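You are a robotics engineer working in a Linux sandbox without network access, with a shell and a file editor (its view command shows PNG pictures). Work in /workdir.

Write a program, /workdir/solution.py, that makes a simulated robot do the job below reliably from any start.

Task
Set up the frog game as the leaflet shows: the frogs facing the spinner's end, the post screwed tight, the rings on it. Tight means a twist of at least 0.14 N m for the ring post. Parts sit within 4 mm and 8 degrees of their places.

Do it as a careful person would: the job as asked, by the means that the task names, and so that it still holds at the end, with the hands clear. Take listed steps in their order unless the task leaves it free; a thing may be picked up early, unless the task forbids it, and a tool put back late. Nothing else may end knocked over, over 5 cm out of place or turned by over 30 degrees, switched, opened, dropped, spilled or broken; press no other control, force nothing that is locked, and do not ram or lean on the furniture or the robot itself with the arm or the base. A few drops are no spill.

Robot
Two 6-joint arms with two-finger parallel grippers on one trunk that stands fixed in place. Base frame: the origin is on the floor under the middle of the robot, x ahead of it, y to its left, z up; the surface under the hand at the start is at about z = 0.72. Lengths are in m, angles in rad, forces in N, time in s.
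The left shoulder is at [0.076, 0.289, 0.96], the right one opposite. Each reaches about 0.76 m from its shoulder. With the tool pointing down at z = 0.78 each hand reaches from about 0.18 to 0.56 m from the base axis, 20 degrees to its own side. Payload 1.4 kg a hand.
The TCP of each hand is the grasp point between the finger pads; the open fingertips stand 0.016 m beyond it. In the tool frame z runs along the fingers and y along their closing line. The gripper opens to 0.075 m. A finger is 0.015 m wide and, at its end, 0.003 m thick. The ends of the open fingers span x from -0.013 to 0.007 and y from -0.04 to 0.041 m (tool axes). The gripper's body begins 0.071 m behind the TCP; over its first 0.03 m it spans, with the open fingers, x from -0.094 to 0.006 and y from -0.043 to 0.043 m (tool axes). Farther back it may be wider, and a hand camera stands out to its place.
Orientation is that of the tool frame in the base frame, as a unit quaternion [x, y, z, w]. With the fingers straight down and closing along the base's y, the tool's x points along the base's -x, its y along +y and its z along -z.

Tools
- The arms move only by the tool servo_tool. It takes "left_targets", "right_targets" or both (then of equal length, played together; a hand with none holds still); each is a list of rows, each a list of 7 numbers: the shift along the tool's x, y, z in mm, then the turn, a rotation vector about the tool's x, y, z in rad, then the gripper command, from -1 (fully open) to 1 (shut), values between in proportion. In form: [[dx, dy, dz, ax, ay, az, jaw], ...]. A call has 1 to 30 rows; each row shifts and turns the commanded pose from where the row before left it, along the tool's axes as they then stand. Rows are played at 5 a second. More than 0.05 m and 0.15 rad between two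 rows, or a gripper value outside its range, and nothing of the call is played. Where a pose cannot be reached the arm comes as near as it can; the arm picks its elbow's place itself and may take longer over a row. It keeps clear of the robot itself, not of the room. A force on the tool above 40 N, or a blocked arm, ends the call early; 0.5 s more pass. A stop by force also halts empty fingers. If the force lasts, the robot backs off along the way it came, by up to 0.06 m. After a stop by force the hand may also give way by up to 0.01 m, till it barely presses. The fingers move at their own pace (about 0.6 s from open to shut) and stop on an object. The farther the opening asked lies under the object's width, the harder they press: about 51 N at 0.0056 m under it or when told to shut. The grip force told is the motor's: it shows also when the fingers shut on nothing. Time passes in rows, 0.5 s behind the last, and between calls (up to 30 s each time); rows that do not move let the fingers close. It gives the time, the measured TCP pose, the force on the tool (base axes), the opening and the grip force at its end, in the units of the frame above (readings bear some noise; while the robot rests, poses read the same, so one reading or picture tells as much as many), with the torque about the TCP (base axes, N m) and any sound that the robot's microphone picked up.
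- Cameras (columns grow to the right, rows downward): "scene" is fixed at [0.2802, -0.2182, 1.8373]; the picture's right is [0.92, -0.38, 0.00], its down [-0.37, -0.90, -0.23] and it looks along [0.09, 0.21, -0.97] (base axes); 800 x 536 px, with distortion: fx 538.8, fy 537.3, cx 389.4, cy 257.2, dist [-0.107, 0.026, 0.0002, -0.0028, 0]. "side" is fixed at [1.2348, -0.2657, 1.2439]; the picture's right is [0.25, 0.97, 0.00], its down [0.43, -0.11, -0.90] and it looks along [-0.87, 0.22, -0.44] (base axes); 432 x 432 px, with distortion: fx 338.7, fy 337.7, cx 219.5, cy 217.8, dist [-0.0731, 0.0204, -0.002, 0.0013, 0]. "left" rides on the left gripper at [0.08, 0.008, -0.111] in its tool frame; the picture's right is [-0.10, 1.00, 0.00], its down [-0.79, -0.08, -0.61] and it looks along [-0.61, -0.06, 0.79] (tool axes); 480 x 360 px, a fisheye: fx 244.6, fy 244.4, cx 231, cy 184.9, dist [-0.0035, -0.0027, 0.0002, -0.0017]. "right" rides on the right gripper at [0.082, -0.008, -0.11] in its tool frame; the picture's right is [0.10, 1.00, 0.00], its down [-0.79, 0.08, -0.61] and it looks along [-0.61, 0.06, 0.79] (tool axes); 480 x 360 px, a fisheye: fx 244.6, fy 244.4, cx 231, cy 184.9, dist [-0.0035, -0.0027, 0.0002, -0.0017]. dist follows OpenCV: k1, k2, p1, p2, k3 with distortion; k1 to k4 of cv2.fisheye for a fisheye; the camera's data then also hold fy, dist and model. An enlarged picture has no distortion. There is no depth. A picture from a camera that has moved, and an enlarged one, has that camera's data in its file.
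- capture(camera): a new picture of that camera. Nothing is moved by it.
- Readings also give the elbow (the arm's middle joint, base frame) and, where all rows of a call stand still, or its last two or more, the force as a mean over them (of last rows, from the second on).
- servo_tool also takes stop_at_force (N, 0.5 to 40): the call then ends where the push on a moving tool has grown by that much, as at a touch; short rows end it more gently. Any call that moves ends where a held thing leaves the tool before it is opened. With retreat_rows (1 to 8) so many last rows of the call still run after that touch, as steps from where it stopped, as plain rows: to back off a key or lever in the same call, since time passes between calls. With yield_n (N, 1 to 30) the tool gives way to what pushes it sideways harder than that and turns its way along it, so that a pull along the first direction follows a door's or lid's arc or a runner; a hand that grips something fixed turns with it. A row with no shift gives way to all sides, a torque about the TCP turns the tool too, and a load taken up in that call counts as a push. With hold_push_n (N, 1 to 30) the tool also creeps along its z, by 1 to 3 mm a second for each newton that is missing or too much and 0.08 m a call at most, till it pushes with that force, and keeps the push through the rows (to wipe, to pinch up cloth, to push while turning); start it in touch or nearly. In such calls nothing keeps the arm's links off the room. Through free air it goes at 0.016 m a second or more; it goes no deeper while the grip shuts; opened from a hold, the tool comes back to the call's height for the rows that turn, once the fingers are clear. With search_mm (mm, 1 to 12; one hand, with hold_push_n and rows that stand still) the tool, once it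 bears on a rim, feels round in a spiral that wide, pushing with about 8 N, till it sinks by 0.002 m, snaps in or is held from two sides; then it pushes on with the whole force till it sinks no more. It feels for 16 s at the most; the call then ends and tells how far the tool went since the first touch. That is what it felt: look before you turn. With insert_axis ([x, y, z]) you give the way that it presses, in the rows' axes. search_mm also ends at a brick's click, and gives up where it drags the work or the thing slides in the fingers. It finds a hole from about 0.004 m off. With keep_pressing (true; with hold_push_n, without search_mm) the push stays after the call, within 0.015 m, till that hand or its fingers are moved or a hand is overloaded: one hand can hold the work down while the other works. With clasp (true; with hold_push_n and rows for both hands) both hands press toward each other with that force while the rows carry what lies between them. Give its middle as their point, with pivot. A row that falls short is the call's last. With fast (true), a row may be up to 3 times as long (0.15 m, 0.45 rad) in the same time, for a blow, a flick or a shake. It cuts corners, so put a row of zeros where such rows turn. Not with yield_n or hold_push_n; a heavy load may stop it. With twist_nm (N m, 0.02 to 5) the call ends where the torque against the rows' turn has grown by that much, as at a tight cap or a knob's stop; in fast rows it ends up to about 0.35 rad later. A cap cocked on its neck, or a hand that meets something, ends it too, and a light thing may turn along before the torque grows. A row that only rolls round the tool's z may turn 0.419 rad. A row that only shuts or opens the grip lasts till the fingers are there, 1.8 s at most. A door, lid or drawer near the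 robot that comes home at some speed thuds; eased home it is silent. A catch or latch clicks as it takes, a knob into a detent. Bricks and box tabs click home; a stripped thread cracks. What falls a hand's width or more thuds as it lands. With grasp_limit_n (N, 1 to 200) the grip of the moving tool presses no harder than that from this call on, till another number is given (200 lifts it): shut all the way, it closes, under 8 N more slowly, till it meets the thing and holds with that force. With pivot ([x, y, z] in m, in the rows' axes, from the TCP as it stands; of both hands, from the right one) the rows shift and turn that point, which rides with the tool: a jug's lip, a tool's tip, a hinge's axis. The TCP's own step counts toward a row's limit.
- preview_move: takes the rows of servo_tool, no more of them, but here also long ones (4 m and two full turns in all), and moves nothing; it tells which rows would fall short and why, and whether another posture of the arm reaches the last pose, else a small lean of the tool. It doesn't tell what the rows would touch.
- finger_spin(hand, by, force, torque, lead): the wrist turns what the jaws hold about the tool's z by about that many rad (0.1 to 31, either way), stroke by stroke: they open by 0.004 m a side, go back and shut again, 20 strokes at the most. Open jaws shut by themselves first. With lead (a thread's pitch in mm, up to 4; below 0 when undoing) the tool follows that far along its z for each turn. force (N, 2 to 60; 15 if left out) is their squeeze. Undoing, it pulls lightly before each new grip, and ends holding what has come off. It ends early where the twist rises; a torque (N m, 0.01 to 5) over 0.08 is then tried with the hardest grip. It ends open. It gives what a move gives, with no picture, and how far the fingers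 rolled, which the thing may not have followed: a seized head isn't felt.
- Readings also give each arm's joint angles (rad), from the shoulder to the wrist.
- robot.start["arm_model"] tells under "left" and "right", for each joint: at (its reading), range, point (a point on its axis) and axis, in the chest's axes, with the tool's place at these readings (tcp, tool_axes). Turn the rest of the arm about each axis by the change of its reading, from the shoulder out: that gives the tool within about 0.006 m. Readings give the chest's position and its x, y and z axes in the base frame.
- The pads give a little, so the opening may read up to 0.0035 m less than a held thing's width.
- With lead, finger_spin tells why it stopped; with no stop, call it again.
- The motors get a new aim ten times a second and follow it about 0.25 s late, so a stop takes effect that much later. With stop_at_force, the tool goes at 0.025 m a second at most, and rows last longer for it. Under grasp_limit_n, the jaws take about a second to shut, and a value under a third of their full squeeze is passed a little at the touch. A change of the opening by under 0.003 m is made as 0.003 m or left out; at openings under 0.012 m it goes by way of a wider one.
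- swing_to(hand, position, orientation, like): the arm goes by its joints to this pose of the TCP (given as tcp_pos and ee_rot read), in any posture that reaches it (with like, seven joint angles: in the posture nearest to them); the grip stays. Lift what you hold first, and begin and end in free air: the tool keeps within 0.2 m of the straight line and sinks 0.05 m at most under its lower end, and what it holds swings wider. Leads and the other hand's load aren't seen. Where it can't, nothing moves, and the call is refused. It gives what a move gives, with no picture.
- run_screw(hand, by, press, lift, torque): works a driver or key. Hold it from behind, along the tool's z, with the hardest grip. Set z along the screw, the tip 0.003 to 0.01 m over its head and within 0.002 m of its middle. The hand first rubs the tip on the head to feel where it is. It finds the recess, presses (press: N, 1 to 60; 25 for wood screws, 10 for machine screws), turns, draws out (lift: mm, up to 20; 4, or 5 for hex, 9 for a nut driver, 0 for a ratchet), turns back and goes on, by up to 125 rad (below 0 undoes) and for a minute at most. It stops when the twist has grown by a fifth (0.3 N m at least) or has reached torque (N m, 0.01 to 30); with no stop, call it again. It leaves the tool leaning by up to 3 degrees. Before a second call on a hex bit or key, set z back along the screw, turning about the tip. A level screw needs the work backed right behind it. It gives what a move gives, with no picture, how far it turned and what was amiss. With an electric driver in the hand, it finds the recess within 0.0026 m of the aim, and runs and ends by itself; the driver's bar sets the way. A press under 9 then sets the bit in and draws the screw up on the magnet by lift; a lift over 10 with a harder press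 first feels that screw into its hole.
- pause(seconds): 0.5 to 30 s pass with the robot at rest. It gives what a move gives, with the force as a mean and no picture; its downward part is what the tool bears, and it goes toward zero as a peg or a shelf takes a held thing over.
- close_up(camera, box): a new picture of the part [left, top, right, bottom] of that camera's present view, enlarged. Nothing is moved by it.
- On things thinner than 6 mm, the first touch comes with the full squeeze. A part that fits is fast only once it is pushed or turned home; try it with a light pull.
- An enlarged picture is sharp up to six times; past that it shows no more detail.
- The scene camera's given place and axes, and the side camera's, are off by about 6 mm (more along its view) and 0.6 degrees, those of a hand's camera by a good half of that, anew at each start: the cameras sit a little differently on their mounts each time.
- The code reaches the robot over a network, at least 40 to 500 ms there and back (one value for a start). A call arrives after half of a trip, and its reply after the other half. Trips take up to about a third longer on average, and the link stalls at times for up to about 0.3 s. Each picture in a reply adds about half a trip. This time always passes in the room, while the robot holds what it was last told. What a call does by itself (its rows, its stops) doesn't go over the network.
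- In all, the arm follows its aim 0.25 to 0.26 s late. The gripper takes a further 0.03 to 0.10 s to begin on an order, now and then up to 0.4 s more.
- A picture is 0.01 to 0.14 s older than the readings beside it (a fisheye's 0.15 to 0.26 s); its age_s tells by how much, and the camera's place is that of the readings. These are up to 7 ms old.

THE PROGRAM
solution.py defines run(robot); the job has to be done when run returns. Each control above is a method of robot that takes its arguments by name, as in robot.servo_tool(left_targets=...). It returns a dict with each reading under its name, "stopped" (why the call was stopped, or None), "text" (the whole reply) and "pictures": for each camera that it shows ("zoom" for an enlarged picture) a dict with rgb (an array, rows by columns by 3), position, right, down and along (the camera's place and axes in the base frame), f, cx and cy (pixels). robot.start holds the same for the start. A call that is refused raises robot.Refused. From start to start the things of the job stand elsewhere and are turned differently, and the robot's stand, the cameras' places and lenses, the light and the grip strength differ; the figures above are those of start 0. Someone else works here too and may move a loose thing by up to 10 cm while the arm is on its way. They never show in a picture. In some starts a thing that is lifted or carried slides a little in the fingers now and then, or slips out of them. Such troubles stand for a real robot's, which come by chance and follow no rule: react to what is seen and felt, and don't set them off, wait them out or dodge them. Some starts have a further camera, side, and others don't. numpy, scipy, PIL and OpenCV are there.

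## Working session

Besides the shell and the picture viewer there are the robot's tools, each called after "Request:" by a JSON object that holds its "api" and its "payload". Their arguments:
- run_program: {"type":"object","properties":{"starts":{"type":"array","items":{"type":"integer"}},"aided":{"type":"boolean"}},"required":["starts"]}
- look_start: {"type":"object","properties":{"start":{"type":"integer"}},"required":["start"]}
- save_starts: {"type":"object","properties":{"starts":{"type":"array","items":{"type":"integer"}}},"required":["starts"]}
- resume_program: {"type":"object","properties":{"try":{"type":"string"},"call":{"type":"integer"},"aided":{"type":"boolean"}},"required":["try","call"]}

Start 0 reads:
clock: 0.0
left_tcp_pos: [0.322, 0.0873, 0.9426]
left_ee_rot: [0.003, 1.0, -0.005, 0.002]
left_contact_force: [-0.8, 0.5, -0.1]
left_moment: [-0.04, -0.03, 0.02]
left_gripper_width: 0.0749
left_grip_force: 0.0
left_joint angles: [0.604, 0.386, 0.0, 1.51, 1.237, 1.564, 0.6]
left_elbow: [0.1579, 0.2319, 1.205]
right_tcp_pos: [0.2523, -0.4756, 0.9866]
right_ee_rot: [0.0, 1.0, -0.007, -0.001]
right_contact_force: [0.4, 0.7, -0.5]
right_moment: [-0.01, -0.01, -0.03]
right_gripper_width: 0.0749
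right_grip_force: 0.0
right_joint angles: [-0.632, 0.077, 0.0, 1.719, 1.337, 1.583, -0.632]
right_elbow: [0.0919, -0.324, 1.223]
chest position: [-0.0002, -0.0, 0.9599]
chest axes: [[1.0, -0.0004, 0.0], [0.0004, 1.0, 0.0], [0.0, 0.0, 1.0]]
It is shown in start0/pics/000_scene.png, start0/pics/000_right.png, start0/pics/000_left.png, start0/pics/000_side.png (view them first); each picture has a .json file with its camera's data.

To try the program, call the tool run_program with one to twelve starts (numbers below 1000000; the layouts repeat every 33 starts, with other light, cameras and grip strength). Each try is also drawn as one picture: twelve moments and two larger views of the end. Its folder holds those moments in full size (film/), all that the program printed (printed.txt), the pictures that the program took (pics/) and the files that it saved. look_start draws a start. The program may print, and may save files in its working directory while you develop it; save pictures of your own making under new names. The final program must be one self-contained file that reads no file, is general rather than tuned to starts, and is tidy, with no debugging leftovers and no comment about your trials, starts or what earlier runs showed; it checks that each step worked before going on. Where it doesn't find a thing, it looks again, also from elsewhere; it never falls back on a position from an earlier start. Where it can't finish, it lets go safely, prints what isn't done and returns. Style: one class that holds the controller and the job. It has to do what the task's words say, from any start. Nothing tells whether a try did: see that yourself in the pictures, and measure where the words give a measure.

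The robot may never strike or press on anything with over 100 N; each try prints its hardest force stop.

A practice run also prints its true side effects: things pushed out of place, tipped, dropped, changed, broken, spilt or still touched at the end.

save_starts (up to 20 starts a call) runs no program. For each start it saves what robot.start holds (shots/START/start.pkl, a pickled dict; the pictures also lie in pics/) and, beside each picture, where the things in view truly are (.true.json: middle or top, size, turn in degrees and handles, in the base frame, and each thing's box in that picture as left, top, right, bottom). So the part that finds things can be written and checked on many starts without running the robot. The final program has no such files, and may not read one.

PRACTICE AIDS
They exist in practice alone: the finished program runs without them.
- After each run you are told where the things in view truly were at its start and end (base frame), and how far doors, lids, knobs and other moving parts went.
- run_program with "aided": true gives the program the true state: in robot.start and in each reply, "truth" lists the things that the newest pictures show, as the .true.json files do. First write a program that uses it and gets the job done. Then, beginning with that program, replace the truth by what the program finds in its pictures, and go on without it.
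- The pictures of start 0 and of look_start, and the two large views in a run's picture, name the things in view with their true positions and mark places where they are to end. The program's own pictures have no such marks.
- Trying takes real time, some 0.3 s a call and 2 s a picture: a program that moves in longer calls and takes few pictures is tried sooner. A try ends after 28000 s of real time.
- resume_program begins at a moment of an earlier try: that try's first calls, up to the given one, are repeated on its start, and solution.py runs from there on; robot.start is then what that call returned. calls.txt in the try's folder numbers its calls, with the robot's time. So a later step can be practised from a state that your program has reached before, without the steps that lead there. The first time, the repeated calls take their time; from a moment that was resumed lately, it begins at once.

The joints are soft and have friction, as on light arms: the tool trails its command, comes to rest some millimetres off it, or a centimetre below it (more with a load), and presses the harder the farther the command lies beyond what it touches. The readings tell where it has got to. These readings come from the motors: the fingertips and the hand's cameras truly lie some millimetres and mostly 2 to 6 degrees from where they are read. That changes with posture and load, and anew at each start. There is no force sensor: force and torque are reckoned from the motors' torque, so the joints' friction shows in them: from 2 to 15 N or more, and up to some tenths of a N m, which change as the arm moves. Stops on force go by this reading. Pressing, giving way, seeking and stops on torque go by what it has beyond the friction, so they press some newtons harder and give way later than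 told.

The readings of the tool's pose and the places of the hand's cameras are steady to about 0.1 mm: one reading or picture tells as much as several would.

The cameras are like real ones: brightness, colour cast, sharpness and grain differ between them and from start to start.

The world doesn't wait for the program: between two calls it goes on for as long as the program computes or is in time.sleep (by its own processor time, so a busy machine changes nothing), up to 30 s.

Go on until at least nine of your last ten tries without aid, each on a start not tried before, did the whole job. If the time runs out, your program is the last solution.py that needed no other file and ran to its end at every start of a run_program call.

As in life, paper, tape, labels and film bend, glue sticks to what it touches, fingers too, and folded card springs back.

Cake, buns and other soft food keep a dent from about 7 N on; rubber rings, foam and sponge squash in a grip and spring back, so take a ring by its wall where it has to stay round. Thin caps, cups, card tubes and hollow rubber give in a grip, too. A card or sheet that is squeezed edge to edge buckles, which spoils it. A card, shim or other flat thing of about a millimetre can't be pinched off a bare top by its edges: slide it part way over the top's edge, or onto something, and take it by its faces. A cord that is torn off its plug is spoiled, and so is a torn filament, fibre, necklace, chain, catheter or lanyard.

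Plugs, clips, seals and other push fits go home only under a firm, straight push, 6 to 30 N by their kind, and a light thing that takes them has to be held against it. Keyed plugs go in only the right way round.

```bash
cd /workdir; ls -laR . | head -60; cat start0/pics/*.json; python3 -c "import cv2,scipy,numpy;print(cv2.__version__,scipy.__version__,numpy.__version__)"; nproc; free -g
```

```text
.:
total 16
drwxr-xr-x  4 agent agent 4096 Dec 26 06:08 .
drwxr-xr-x 22 root  root  4096 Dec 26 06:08 ..
drwxr-xr-x  2 agent agent 4096 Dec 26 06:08 pics
drwxr-xr-x  3 agent agent 4096 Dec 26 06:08 start0

./pics:
total 8
drwxr-xr-x 2 agent agent 4096 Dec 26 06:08 .
drwxr-xr-x 4 agent agent 4096 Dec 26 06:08 ..

./start0:
total 12
drwxr-xr-x 3 agent agent 4096 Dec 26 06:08 .
drwxr-xr-x 4 agent agent 4096 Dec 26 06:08 ..
drwxr-xr-x 2 agent agent 4096 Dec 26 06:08 pics

./start0/pics:
total 1392
drwxr-xr-x 2 agent agent   4096 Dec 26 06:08 .
drwxr-xr-x 3 agent agent   4096 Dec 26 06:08 ..
-rw-r--r-- 1 agent agent    277 Jan  1  1970 000_left.json
-rw-r--r-- 1 agent agent 267031 Jan  1  1970 000_left.png
-rw-r--r-- 1 agent agent    277 Jan  1  1970 000_right.json
-rw-r--r-- 1 agent agent 251998 Jan  1  1970 000_right.png
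-rw-r--r-- 1 agent agent    275 Jan  1  1970 000_scene.json
-rw-r--r-- 1 agent agent 593398 Jan  1  1970 000_scene.png
-rw-r--r-- 1 agent agent    275 Jan  1  1970 000_side.json
-rw-r--r-- 1 agent agent 280231 Jan  1  1970 000_side.png
{"position": [0.2408, 0.0968, 1.0536], "right": [0.1026, 0.9947, -0.0095], "down": [0.7843, -0.075, 0.6159], "along": [0.6119, -0.0706, -0.7878], "f": 244.6, "cx": 231.0, "cy": 184.9, "fy": 244.4, "dist": [-0.0035, -0.0027, 0.0002, -0.0017], "model": "fisheye", "age_s": 0.242}{"position": [0.1699, -0.4822, 1.0969], "right": [-0.098, 0.9951, -0.0141], "down": [0.7873, 0.0862, 0.6106], "along": [0.6088, 0.0487, -0.7919], "f": 244.6, "cx": 231.0, "cy": 184.9, "fy": 244.4, "dist": [-0.0035, -0.0027, 0.0002, -0.0017], "model": "fisheye", "age_s": 0.234}{"position": [0.2802, -0.2182, 1.8373], "right": [0.9246, -0.3809, 0.0], "down": [-0.3707, -0.8997, -0.2303], "along": [0.0877, 0.213, -0.9731], "f": 538.8, "cx": 389.4, "cy": 257.2, "fy": 537.3, "dist": [-0.107, 0.026, 0.0002, -0.0028, 0], "model": "radial", "age_s": 0.082}{"position": [1.2348, -0.2657, 1.2439], "right": [0.2473, 0.9689, 0.0], "down": [0.4264, -0.1089, -0.898], "along": [-0.8701, 0.2221, -0.4401], "f": 338.7, "cx": 219.5, "cy": 217.8, "fy": 337.7, "dist": [-0.0731, 0.0204, -0.002, 0.0013, 0], "model": "radial", "age_s": 0.093}4.12.0 1.16.1 2.3.5
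2
               total        used        free      shared  buff/cache   available
Mem:               3           0           3           0           0           3
Swap:              0           0           0
```

View /workdir/start0/pics/000_scene.png

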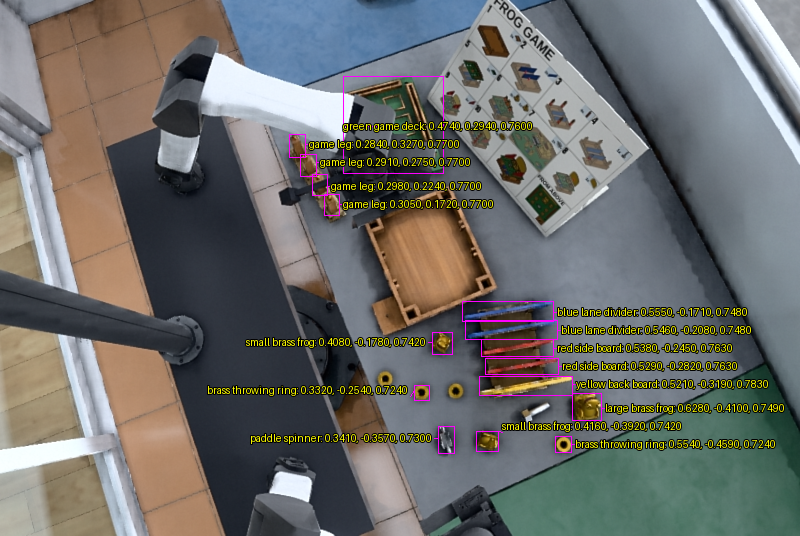

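View /workdir/start0/pics/000_right.png

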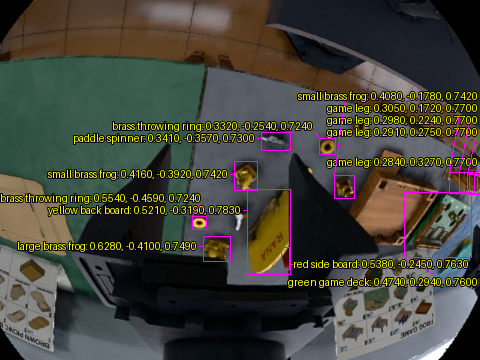

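View /workdir/start0/pics/000_left.png

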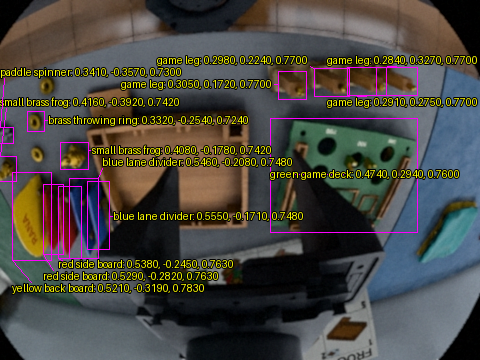

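View /workdir/start0/pics/000_side.png

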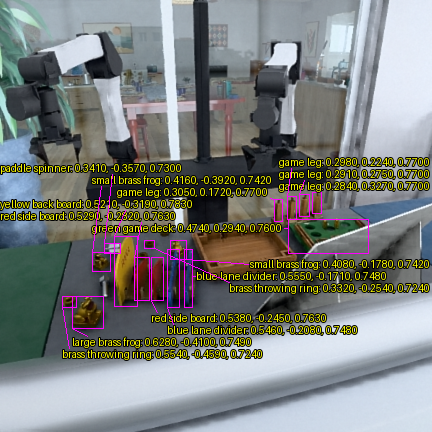

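```bash
cd /workdir; cat > solution.py <<'E'
import pickle
def run(robot):
    s=robot.start
    print({k:(v if k not in('pictures',) else list(v)) for k,v in s.items()})
    for box in ([430,0,650,240],[440,0,560,90],[490,50,610,140],[540,100,660,190],[430,60,550,150],[480,110,600,200],[500,150,620,240],[350,180,510,340],[360,290,620,470],[270,60,450,230]):
        r=robot.close_up(camera='scene',box=box)
        print(r['text'])
        print({k:v for k,v in r['pictures']['zoom'].items() if k!='rgb'}, r['pictures']['zoom']['rgb'].shape)
E
```

```text
(no output)
```

Request:
{"api": "run_program", "payload": {"starts": [0], "aided": true}}

```text
start 0: the program ran to its end; ended at 4 s after 10 calls; force stops 0; side effects: none; picture: runs/001_start0/film.png
truly, at the start (base frame, m): green game deck middle [0.474, 0.294, 0.76], turned -96.0 degrees; blue lane divider middle [0.555, -0.171, 0.748], turned -13.0 degrees; red side board middle [0.538, -0.245, 0.763], turned -13.0 degrees; blue lane divider middle [0.546, -0.208, 0.748], turned -13.0 degrees; red side board middle [0.529, -0.282, 0.763], turned -13.0 degrees; yellow back board middle [0.521, -0.319, 0.783], turned -13.0 degrees; game leg middle [0.284, 0.327, 0.77], turned -82.0 degrees; game leg middle [0.291, 0.275, 0.77], turned -82.0 degrees; game leg middle [0.298, 0.224, 0.77], turned -82.0 degrees; game leg middle [0.305, 0.172, 0.77], turned -82.0 degrees; large brass frog middle [0.628, -0.41, 0.749], turned 162.0 degrees; small brass frog middle [0.416, -0.392, 0.742], turned 47.0 degrees; small brass frog middle [0.408, -0.178, 0.742], turned -52.0 degrees; paddle spinner middle [0.341, -0.357, 0.73], turned -96.0 degrees; brass throwing ring middle [0.332, -0.254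, 0.724], turned -20.0 degrees; brass throwing ring middle [0.554, -0.459, 0.724], turned -103.0 degrees
truly, at the end (base frame, m): green game deck middle [0.474, 0.294, 0.76], turned -96.0 degrees; blue lane divider middle [0.555, -0.171, 0.748], turned -13.0 degrees; red side board middle [0.538, -0.245, 0.763], turned -13.0 degrees; blue lane divider middle [0.546, -0.208, 0.748], turned -13.0 degrees; red side board middle [0.529, -0.282, 0.763], turned -13.0 degrees; yellow back board middle [0.521, -0.319, 0.783], turned -13.0 degrees; game leg middle [0.284, 0.327, 0.77], turned -82.0 degrees; game leg middle [0.291, 0.275, 0.77], turned -82.0 degrees; game leg middle [0.298, 0.224, 0.77], turned -82.0 degrees; game leg middle [0.305, 0.172, 0.77], turned -82.0 degrees; large brass frog middle [0.628, -0.41, 0.749], turned 162.0 degrees; small brass frog middle [0.416, -0.392, 0.742], turned 47.0 degrees; small brass frog middle [0.408, -0.178, 0.742], turned -52.0 degrees; paddle spinner middle [0.341, -0.357, 0.73], turned -96.0 degrees; brass throwing ring middle [0.332, -0.254, 0.724], turned -20.0 degrees; brass throwing ring middle [0.554, -0.459, 0.724], turned -103.0 degrees
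: array([ 0.0877,  0.213 , -0.9731]), 'f': 2953.2, 'cx': -227.8, 'cy': 1467.8, 'age_s': 0.092} (538, 800, 3)
5.55 times; it has an f, cx and cy of its own
{'position': array([ 0.2802, -0.2182,  1.8373]), 'right': array([ 0.9246, -0.3809,  0.    ]), 'down': array([-0.3707, -0.8997, -0.2303]), 'along': array([ 0.0877,  0.213 , -0.9731]), 'f': 2989.8, 'cx': -518.7, 'cy': 1196.2, 'age_s': 0.088} (538, 800, 3)
5.61 times; it has an f, cx and cy of its own
{'position': array([ 0.2802, -0.2182,  1.8373]), 'right': array([ 0.9246, -0.3809,  0.    ]), 'down': array([-0.3707, -0.8997, -0.2303]), 'along': array([ 0.0877,  0.213 , -0.9731]), 'f': 3021.4, 'cx': -818.6, 'cy': 919.7, 'age_s': 0.113} (538, 800, 3)
5.67 times; it has an f, cx and cy of its own
{'position': array([ 0.2802, -0.2182,  1.8373]), 'right': array([ 0.9246, -0.3809,  0.    ]), 'down': array([-0.3707, -0.8997, -0.2303]), 'along': array([ 0.0877,  0.213 , -0.9731]), 'f': 3053.6, 'cx': -184.2, 'cy': 1150.2, 'age_s': 0.051} (538, 800, 3)
5.72 times; it has an f, cx and cy of its own
{'position': array([ 0.2802, -0.2182,  1.8373]), 'right': array([ 0.9246, -0.3809,  0.    ]), 'down': array([-0.3707, -0.8997, -0.2303]), 'along': array([ 0.0877,  0.213 , -0.9731]), 'f': 3080.5, 'cx': -480.2, 'cy': 867.1, 'age_s': 0.056} (538, 800, 3)
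5.77 times; it has an f, cx and cy of its own
{'position': array([ 0.2802, -0.2182,  1.8373]), 'right': array([ 0.9246, -0.3809,  0.    ]), 'down': array([-0.3707, -0.8997, -0.2303]), 'along': array([ 0.0877,  0.213 , -0.9731]), 'f': 3111.0, 'cx': -606.2, 'cy': 637.5, 'age_s': 0.108} (538, 800, 3)
3.32 times; it has an f, cx and cy of its own
{'position': array([ 0.2802, -0.2182,  1.8373]), 'right': array([ 0.9246, -0.3809,  0.    ]), 'down': array([-0.3707, -0.8997, -0.2303]), 'along': array([ 0.0877,  0.213 , -0.9731]), 'f': 1789.0, 'cx': 263.0, 'cy': 259.3, 'age_s': 0.103} (538, 800, 3)
2.84 times; it has an f, cx and cy of its own
{'position': array([ 0.2802, -0.2182,  1.8373]), 'right': array([ 0.9246, -0.3809,  0.    ]), 'down': array([-0.3707, -0.8997, -0.2303]), 'along': array([ 0.0877,  0.213 , -0.9731]), 'f': 1532.7, 'cx': 100.2, 'cy': -93.6, 'age_s': 0.088} (538, 800, 3)
3.09 times; it has an f, cx and cy of its own
{'position': array([ 0.2802, -0.2182,  1.8373]), 'right': array([ 0.9246, -0.3809,  0.    ]), 'down': array([-0.3707, -0.8997, -0.2303]), 'along': array([ 0.0877,  0.213 , -0.9731]), 'f': 1663.3, 'cx': 491.6, 'cy': 621.7, 'age_s': 0.093} (538, 800, 3)
```

```bash
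cd /workdir; ls -R runs/001_start0; head -c 9000 runs/001_start0/printed.txt
```

```text
runs/001_start0:
calls.txt
film
film.png
pics
printed.txt
solution.py

runs/001_start0/film:
00_0s.png
01_0s.png
02_0s.png
03_0s.png
04_0s.png
05_0s.png
06_4s.png
07_4s.png
08_4s.png
09_4s.png
10_4s.png
11_4s.png

runs/001_start0/pics:
000_left.json
000_left.png
000_right.json
000_right.png
000_scene.json
000_scene.png
000_side.json
000_side.png
001_zoom.json
001_zoom.png
002_zoom.json
002_zoom.png
003_zoom.json
003_zoom.png
004_zoom.json
004_zoom.png
005_zoom.json
005_zoom.png
006_zoom.json
006_zoom.png
007_zoom.json
007_zoom.png
008_zoom.json
008_zoom.png
009_zoom.json
009_zoom.png
010_zoom.json
010_zoom.png
{'stopped': None, 'text': 'clock: 0.0\nleft_tcp_pos: [0.322, 0.0873, 0.9426]\nleft_ee_rot: [0.003, 1.0, -0.005, 0.002]\nleft_contact_force: [-0.8, 0.5, -0.1]\nleft_moment: [-0.04, -0.03, 0.02]\nleft_gripper_width: 0.0749\nleft_grip_force: 0.0\nleft_joint angles: [0.604, 0.386, 0.0, 1.51, 1.237, 1.564, 0.6]\nleft_elbow: [0.1579, 0.2319, 1.205]\nright_tcp_pos: [0.2523, -0.4756, 0.9866]\nright_ee_rot: [0.0, 1.0, -0.007, -0.001]\nright_contact_force: [0.4, 0.7, -0.5]\nright_moment: [-0.01, -0.01, -0.03]\nright_gripper_width: 0.0749\nright_grip_force: 0.0\nright_joint angles: [-0.632, 0.077, 0.0, 1.719, 1.337, 1.583, -0.632]\nright_elbow: [0.0919, -0.324, 1.223]\nchest position: [-0.0002, -0.0, 0.9599]\nchest axes: [[1.0, -0.0004, 0.0], [0.0004, 1.0, 0.0], [0.0, 0.0, 1.0]]', 'clock': 0.0, 'left_tcp_pos': [0.322, 0.0873, 0.9426], 'left_ee_rot': [0.003, 1.0, -0.005, 0.002], 'left_contact_force': [-0.8, 0.5, -0.1], 'left_moment': [-0.04, -0.03, 0.02], 'left_gripper_width': 0.0749, 'left_grip_force': 0.0, 'left_joint angles': [0.604, 0.386, 0.0, 1.51, 1.237, 1.564, 0.6], 'left_elbow':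 [0.1579, 0.2319, 1.205], 'right_tcp_pos': [0.2523, -0.4756, 0.9866], 'right_ee_rot': [0.0, 1.0, -0.007, -0.001], 'right_contact_force': [0.4, 0.7, -0.5], 'right_moment': [-0.01, -0.01, -0.03], 'right_gripper_width': 0.0749, 'right_grip_force': 0.0, 'right_joint angles': [-0.632, 0.077, 0.0, 1.719, 1.337, 1.583, -0.632], 'right_elbow': [0.0919, -0.324, 1.223], 'chest position': [-0.0002, -0.0, 0.9599], 'chest axes': [[1.0, -0.0004, 0.0], [0.0004, 1.0, 0.0], [0.0, 0.0, 1.0]], 'truth': [{'name': 'green game deck', 'centre': [0.474, 0.294, 0.76], 'size': [0.24, 0.2, 0.036], 'yaw': -96.0, 'tilt': 0, 'foot_top_z': [0.742, 0.778]}, {'name': 'blue lane divider', 'centre': [0.555, -0.171, 0.748], 'size': [0.182, 0.006, 0.044], 'yaw': -13.0, 'tilt': 0, 'foot_top_z': [0.726, 0.77]}, {'name': 'red side board', 'centre': [0.538, -0.245, 0.763], 'size': [0.13, 0.006, 0.075], 'yaw': -13.0, 'tilt': 0, 'foot_top_z': [0.726, 0.801]}, {'name': 'blue lane divider', 'centre': [0.546, -0.208, 0.748], 'size': [0.182, 0.006, 0.044], 'yaw': -13.0, 'tilt': 0, 'foot_top_z': [0.726, 0.77]}, {'name': 'red side board', 'centre': [0.529, -0.282, 0.763], 'size': [0.13, 0.006, 0.075], 'yaw': -13.0, 'tilt': 0, 'foot_top_z': [0.726, 0.801]}, {'name': 'yellow back board', 'centre': [0.521, -0.319, 0.783], 'size': [0.17, 0.006, 0.115], 'yaw': -13.0, 'tilt': 0, 'foot_top_z': [0.726, 0.841]}, {'name': 'game leg', 'centre': [0.284, 0.327, 0.77], 'size': [0.018, 0.018, 0.09], 'yaw': -82.0, 'tilt': 0, 'foot_top_z': [0.725, 0.815]}, {'name': 'game leg', 'centre': [0.291, 0.275, 0.77], 'size': [0.018, 0.018, 0.09], 'yaw': -82.0, 'tilt': 0, 'foot_top_z': [0.725, 0.815]}, {'name': 'game leg', 'centre': [0.298, 0.224, 0.77], 'size': [0.018, 0.018, 0.09], 'yaw': -82.0, 'tilt': 0, 'foot_top_z': [0.725, 0.815]}, {'name':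 'game leg', 'centre': [0.305, 0.172, 0.77], 'size': [0.018, 0.018, 0.09], 'yaw': -82.0, 'tilt': 0, 'foot_top_z': [0.725, 0.815]}, {'name': 'large brass frog', 'centre': [0.628, -0.41, 0.749], 'size': [0.044, 0.05, 0.058], 'yaw': 162.0, 'tilt': 0, 'foot_top_z': [0.72, 0.778]}, {'name': 'small brass frog', 'centre': [0.416, -0.392, 0.742], 'size': [0.03, 0.034, 0.043], 'yaw': 47.0, 'tilt': 0, 'foot_top_z': [0.72, 0.763]}, {'name': 'small brass frog', 'centre': [0.408, -0.178, 0.742], 'size': [0.03, 0.034, 0.043], 'yaw': -52.0, 'tilt': 0, 'foot_top_z': [0.72, 0.763]}, {'name': 'paddle spinner', 'centre': [0.341, -0.357, 0.73], 'size': [0.054, 0.021, 0.021], 'yaw': -96.0, 'tilt': 0, 'foot_top_z': [0.72, 0.741]}, {'name': 'brass throwing ring', 'centre': [0.332, -0.254, 0.724], 'size': [0.029, 0.029, 0.009], 'yaw': -20.0, 'tilt': 0, 'foot_top_z': [0.72, 0.729]}, {'name': 'brass throwing ring', 'centre': [0.554, -0.459, 0.724], 'size': [0.029, 0.029, 0.009], 'yaw': -103.0, 'tilt': 0, 'foot_top_z': [0.72, 0.729]}], 'pictures': ['scene', 'right', 'left', 'side'], 'arm_model': {'left': {'at': [0.60458, 0.38572, 0.0, 1.51023, 1.23726, 1.56416, 0.5997], 'range': [[-2.58309, 3.01942], [-1.53589, 2.05949], [0.0, 0.0], [0.03491, 3.05433], [-1.53589, 1.53589], [0.03491, 3.10669], [-2.05949, 2.05949]], 'point': [[0.06, 0.3, -0.0409], [0.0764, 0.2886, 0.0], [0.0764, 0.2886, 0.0], [0.1582, 0.2322, 0.2446], [0.3649, 0.0893, 0.2232], [0.398, 0.0665, 0.1495], [0.3656, 0.0886, 0.1139]], 'axis': [[0.0, 0.0, -1.0], [0.5684, 0.8227, 0.0], [0.0, 0.0, 0.0], [0.5684, 0.8227, 0.0], [0.5684, 0.8227, 0.0], [0.8227, -0.5684, 0.0084], [-0.0032, 0.0102, 0.9999]], 'slides': [False, False, False, False, False, False, False], 'tcp': [0.322, 0.0875, -0.0173], 'tool_axes': [[-1.0, 0.0049, -0.0032], [0.0049,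 0.9999, -0.0102], [0.0032, -0.0102, -0.9999]]}, 'right': {'at': [-0.63163, 0.07732, 0.0, 1.71897, 1.33762, 1.58319, -0.63233], 'range': [[-2.58309, 3.01942], [-1.53589, 2.05949], [0.0, 0.0], [0.03491, 3.05433], [-1.53589, 1.53589], [0.03491, 3.10669], [-2.05949, 2.05949]], 'point': [[0.06, -0.3, -0.0409], [0.0762, -0.3118, 0.0], [0.0762, -0.3118, 0.0], [0.0926, -0.3238, 0.2632], [0.2961, -0.4728, 0.2669], [0.3285, -0.4964, 0.1932], [0.2965, -0.4736, 0.1576]], 'axis': [[0.0, 0.0, 1.0], [0.5905, 0.807, 0.0], [0.0, 0.0, 0.0], [0.5905, 0.807, 0.0], [0.5905, 0.807, 0.0], [-0.807, 0.5905, -0.0077], [-0.0011, -0.0146, -0.9999]], 'slides': [False, False, False, False, False, False, False], 'tcp': [0.2524, -0.4756, 0.0267], 'tool_axes': [[-1.0, -0.0005, 0.0011], [-0.0005, 0.9999, -0.0146], [-0.0011, -0.0146, -0.9999]]}}}
2.11 times; it has an f, cx and cy of its own
{'position': array([ 0.2802, -0.2182,  1.8373]), 'right': array([ 0.9246, -0.3809,  0.    ]), 'down': array([-0.3707, -0.8997, -0.2303]), 'along': array([ 0.0877,  0.213 , -0.9731]), 'f': 1137.1, 'cx': 66.3, 'cy': 573.8, 'age_s': 0.054} (538, 800, 3)
5.48 times; it has an f, cx and cy of its own
{'position': array([ 0.2802, -0.2182,  1.8373]), 'right': array([ 0.9246, -0.3809,  0.    ]), 'down': array([-0.3707, -0.8997, -0.2303]), 'along': array([ 0.0877,  0.213 , -0.9731]), 'f': 2953.2, 'cx': -227.8, 'cy': 1467.8, 'age_s': 0.092} (538, 800, 3)
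5.55 times; it has an f, cx and cy of its own
{'position': array([ 0.2802, -0.2182,  1.8373]), 'right': array([ 0.9246, -0.3809,  0.    ]), 'down': array([-0.3707, -0.8997, -0.2303]), 'along': array([ 0.0877,  0.213 , -0.9731]), 'f': 2989.8, 'cx': -518.7, 'cy': 1196.2, 'age_s': 0.088} (538, 800, 3)
5.61 times; it has an f, cx and cy of its own
{'position': array([ 0.2802, -0.2182,  1.8373]), 'right': array([ 0.9246, -0.3809,  0.    ]), 'down': array([-0.3707, -0.8997, -0.2303]), 'along': array([ 0.0877,  0.213 , -0.9731]), 'f': 3021.4, 'cx': -818.6, 'cy': 919.7, 'age_s': 0.113} (538, 800, 3)
5.67 times; it has an f, cx and cy of its own
{'position': array([ 0.2802, -0.2182,  1.8373]), 'right': array([ 0.9246, -0.3809,  0.    ]), 'down': array([-0.3707, -0.8997, -0.2303]), 'along': array([ 0.0877,  0.213 , -0.9731]), 'f': 3053.6, 'cx': -184.2, 'cy': 1150.2, 'age_s': 0.051} (538, 800, 3)
5.72 times; it has an f, cx and cy of its own
{'position': array([ 0.2802, -0.2182,  1.8373]), 'right': array([ 0.9246, -0.3809,  0.    ]), 'down': array([-0.3707, -0.8997, -0.2303]), 'along': array([ 0.0877,  0.213 , -0.9731]), 'f': 3080.5, 'cx': -480.2, 'cy': 867.1, 'age_s': 0.056} (538, 800, 3)
5.77 times; it has an f, cx and cy of its own
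{'position': array([ 0.2802, -0.2182,  1.8373]), 'right': array([ 0.9246, -0.3809,  0.    ]), 'down': array([-0.3707, -0.8997, -0.2303]), 'along': array([ 0.0877,  0.213 , -0.9731]), 'f': 3111.0, 'cx': -606.2, 'cy': 637.5, 'age_s': 0.108} (538, 800, 3)
3.32 times; it has an f, cx and cy of its own
{'position': array([ 0.2802, -0.2182,  1.8373]), 'right': array([ 0.9246, -0.3809,  0.    ]), 'down': array([-0.3707, -0.8997, -0.2303]), 'along': array([ 0.0877,  0.213 , -0.9731]), 'f': 1789.0, 'cx': 263.0, 'cy': 259.3, 'age_s': 0.103} (538, 800, 3)
2.84 times; it has an f, cx and cy of its own
{'position': array([ 0.2802, -0.2182,  1.8373]), 'right': array([ 0.9246, -0.3809,  0.    ]), 'down': array([-0.3707, -0.8997, -0.2303]), 'along': array([ 0.0877,  0.213 , -0.9731]), 'f': 1532.7, 'cx': 100.2, 'cy': -93.6, 'age_s': 0.088} (538, 800, 3)
3.09 times; it has an f, cx and cy of its own
{'position': array([ 0.2802, -0.2182,  1.8373]), 'right': array([ 0.9246, -0.3809,  0.    ]), 'down': array([-0.3707, -0.8997, -0.2303]), 'along': array([ 0.0877,  0.213 , -0.9731]), 'f': 1663.3, 'cx': 491.6, 'cy': 621.7, 'age_s': 0.093} (538, 800, 3)
```

View /workdir/runs/001_start0/pics/001_zoom.png

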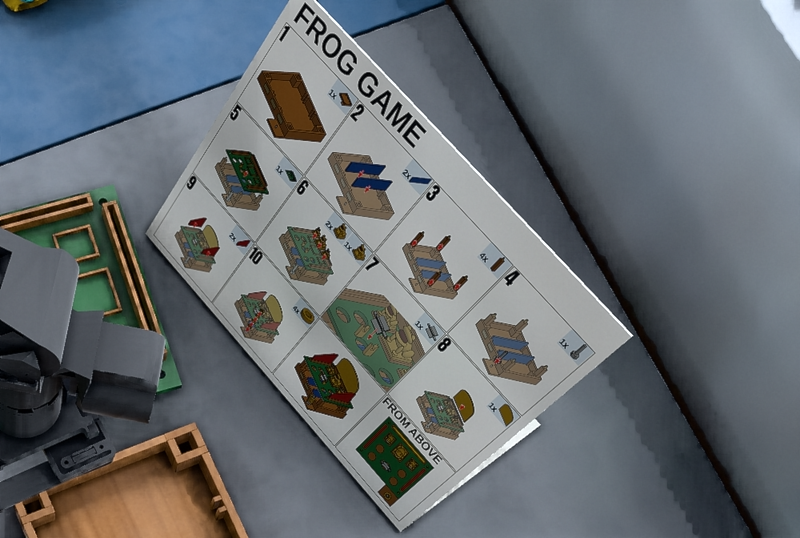

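View /workdir/runs/001_start0/pics/006_zoom.png

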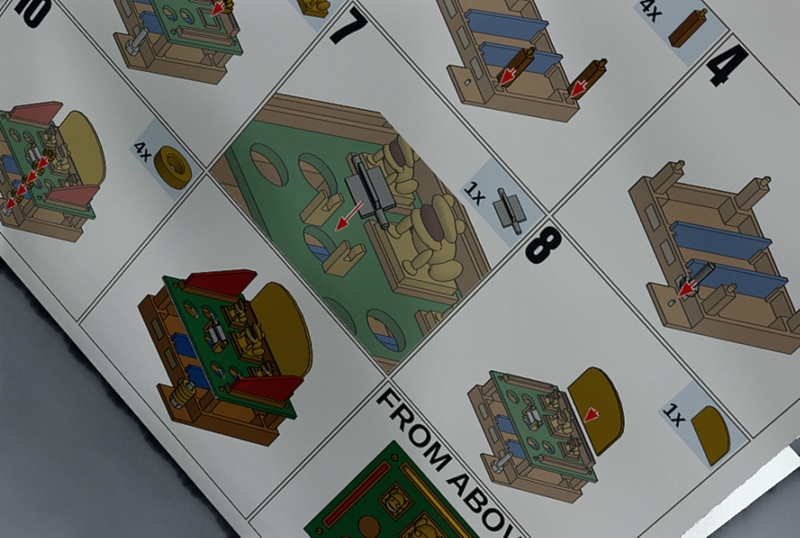

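View /workdir/runs/001_start0/pics/008_zoom.png

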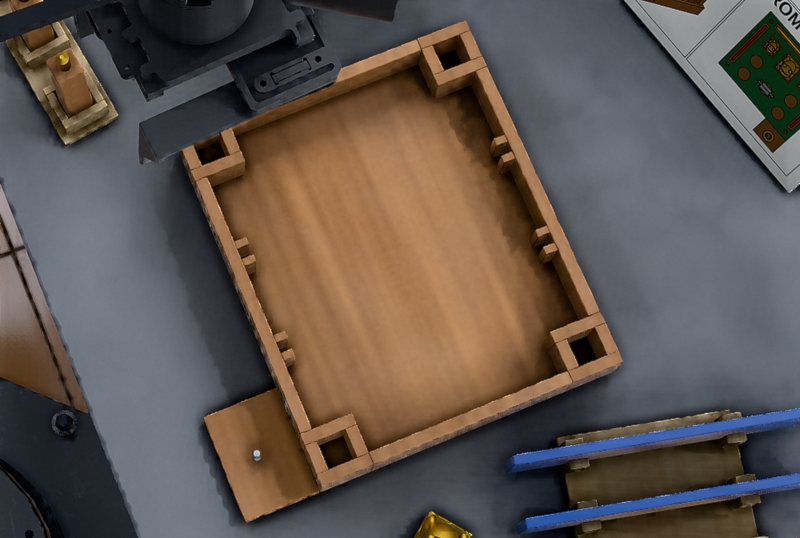

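View /workdir/runs/001_start0/pics/009_zoom.png

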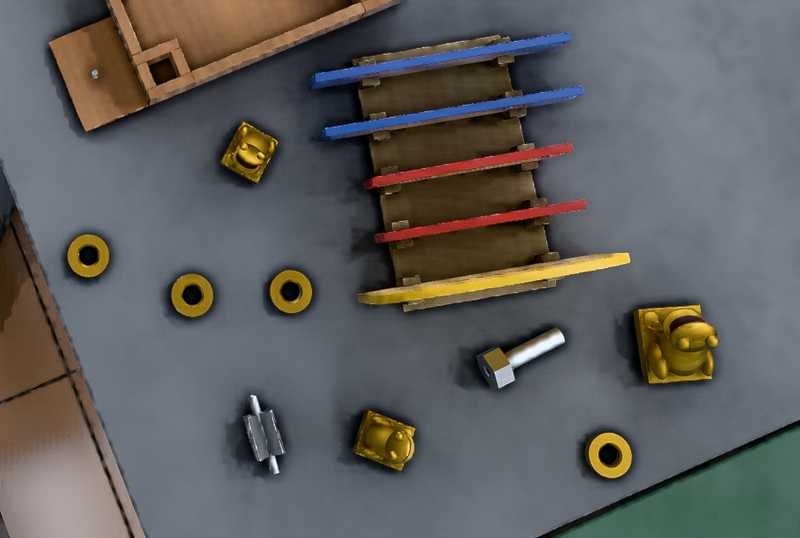

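View /workdir/runs/001_start0/film.png

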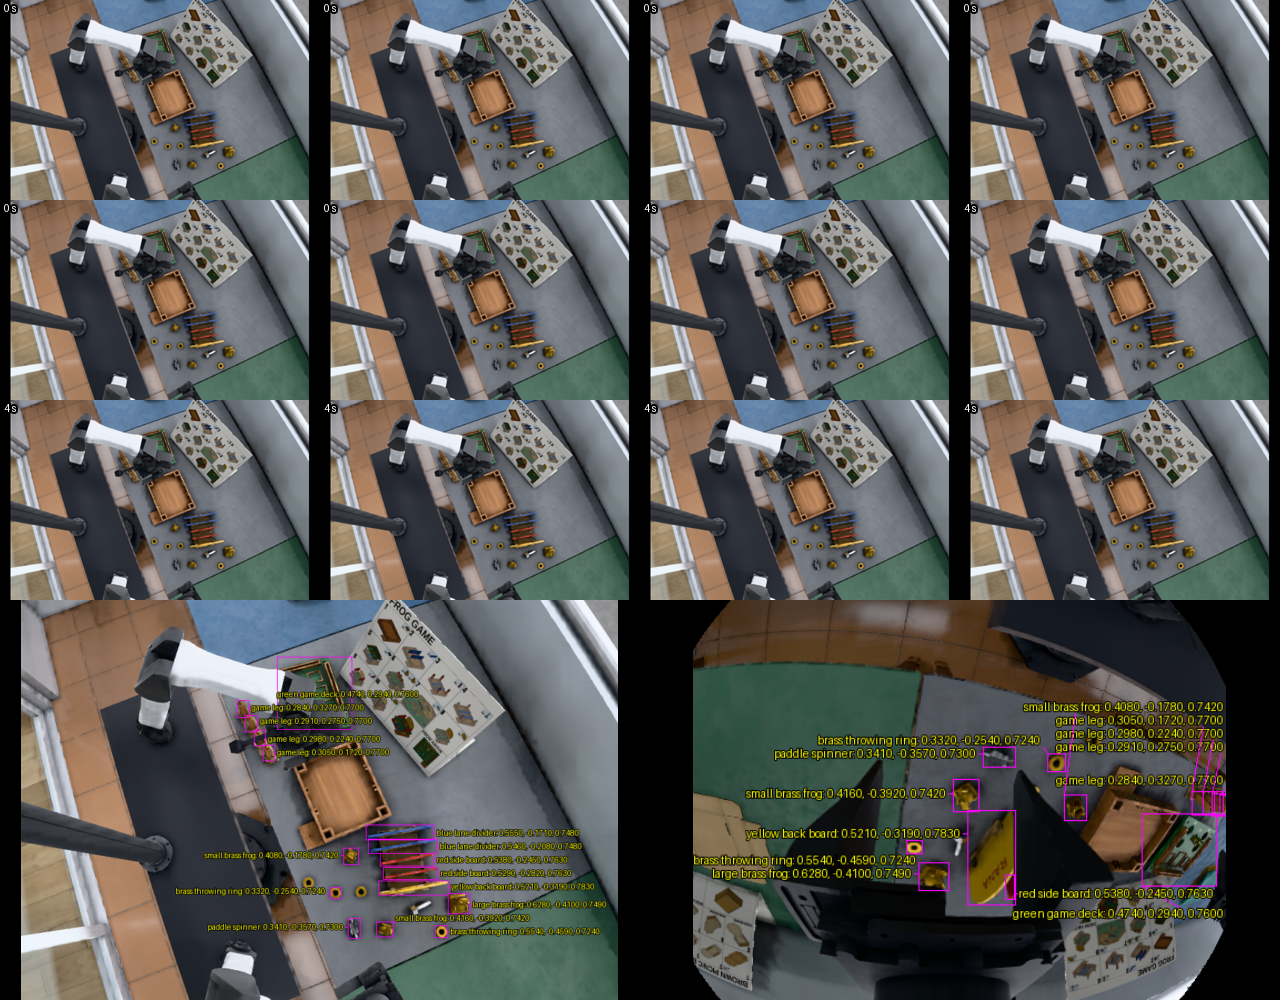

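```bash
cd /workdir; mkdir -p w; cat > w/leaf.py <<'E'
import cv2,json,numpy as np
def load(n):
    im=cv2.imread(f'runs/001_start0/pics/{n:03d}_zoom.png'); c=json.load(open(f'runs/001_start0/pics/{n:03d}_zoom.json'))
    K=np.array([[c['f'],0,c['cx']],[0,c['f'],c['cy']],[0,0,1]]);return im,K
im0,K0=load(1)
src=np.float32([[303,-15],[633,333],[400,529],[147,234]])
W,H=1800,1350
dst=np.float32([[0,0],[W,0],[W,H],[0,H]])
Hm=cv2.getPerspectiveTransform(src,dst)
out=cv2.warpPerspective(im0,Hm,(W,H),flags=cv2.INTER_CUBIC)
for n in (2,3,4,5,6,7):
    im,K=load(n)
    Hn=Hm@K0@np.linalg.inv(K)
    w=cv2.warpPerspective(im,Hn,(W,H),flags=cv2.INTER_CUBIC)
    m=cv2.warpPerspective(np.full(im.shape[:2],255,np.uint8),Hn,(W,H))
    m=cv2.erode(m,np.ones((9,9),np.uint8))>254
    out[m]=w[m]
cv2.imwrite('w/leaf.png',out)
E
python3 w/leaf.py
```

```text
(no output)
```

View /workdir/w/leaf.png

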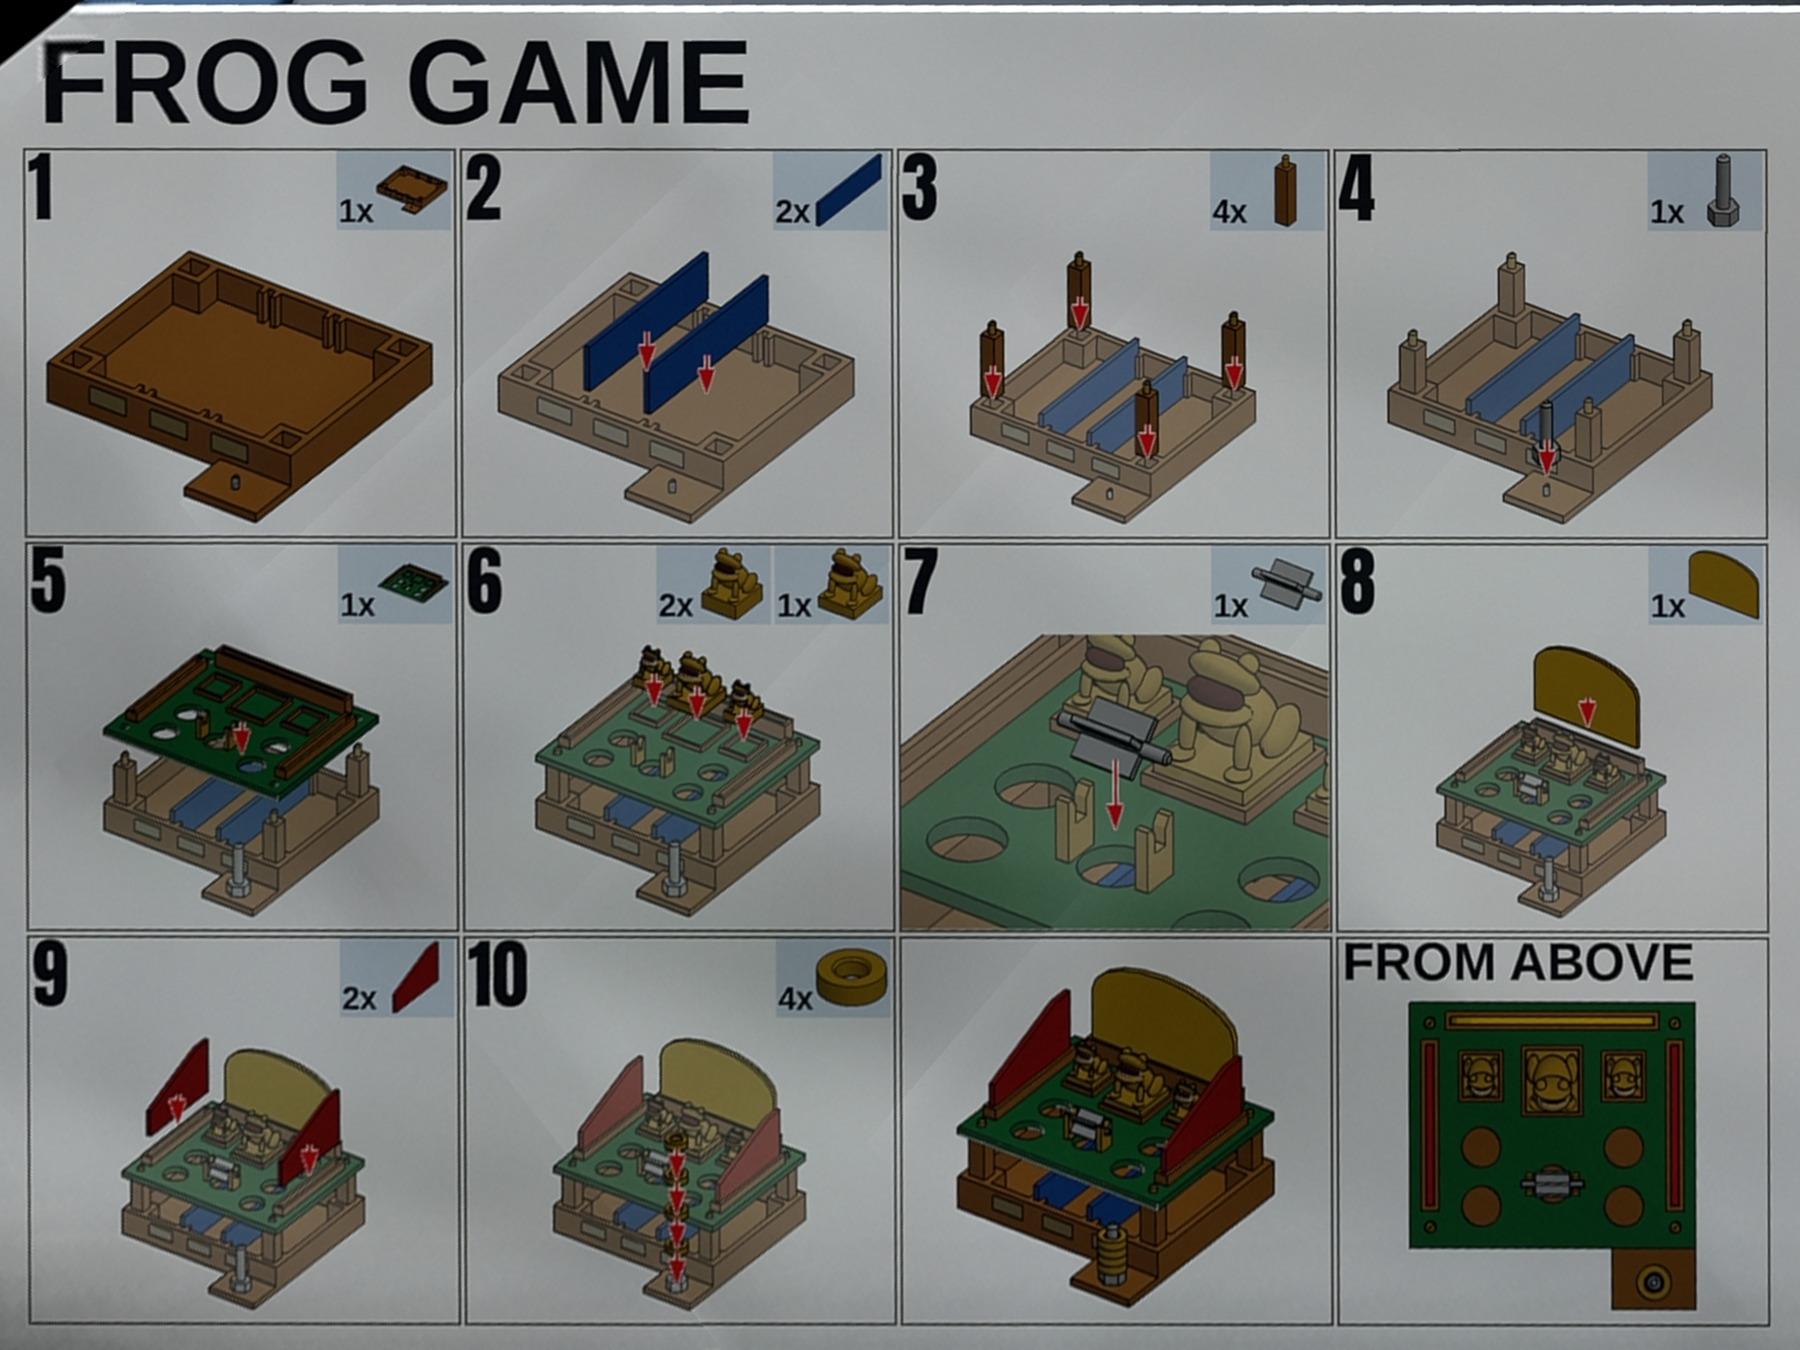

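Request:
{"api": "save_starts", "payload": {"starts": [0,1,2,3,4,5,6,7,8,9,10,11]}}

```text
shots/0: start.pkl, pics/000_scene.true.json, pics/000_right.true.json, pics/000_left.true.json, pics/000_side.true.json
shots/1: start.pkl, pics/000_scene.true.json, pics/000_right.true.json, pics/000_left.true.json, pics/000_side.true.json
shots/2: start.pkl, pics/000_scene.true.json, pics/000_right.true.json, pics/000_left.true.json, pics/000_side.true.json
shots/3: start.pkl, pics/000_scene.true.json, pics/000_right.true.json, pics/000_left.true.json, pics/000_side.true.json
shots/4: start.pkl, pics/000_scene.true.json, pics/000_right.true.json, pics/000_left.true.json, pics/000_side.true.json
shots/5: start.pkl, pics/000_scene.true.json, pics/000_right.true.json, pics/000_left.true.json, pics/000_side.true.json
shots/6: start.pkl, pics/000_scene.true.json, pics/000_right.true.json, pics/000_left.true.json, pics/000_side.true.json
shots/7: start.pkl, pics/000_scene.true.json, pics/000_right.true.json, pics/000_left.true.json, pics/000_side.true.json
shots/8: start.pkl, pics/000_scene.true.json, pics/000_right.true.json, pics/000_left.true.json, pics/000_side.true.json
shots/9: start.pkl, pics/000_scene.true.json, pics/000_right.true.json, pics/000_left.true.json, pics/000_side.true.json
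shots/10: start.pkl, pics/000_scene.true.json, pics/000_right.true.json, pics/000_left.true.json, pics/000_side.true.json
shots/11: start.pkl, pics/000_scene.true.json, pics/000_right.true.json, pics/000_left.true.json, pics/000_side.true.json
```

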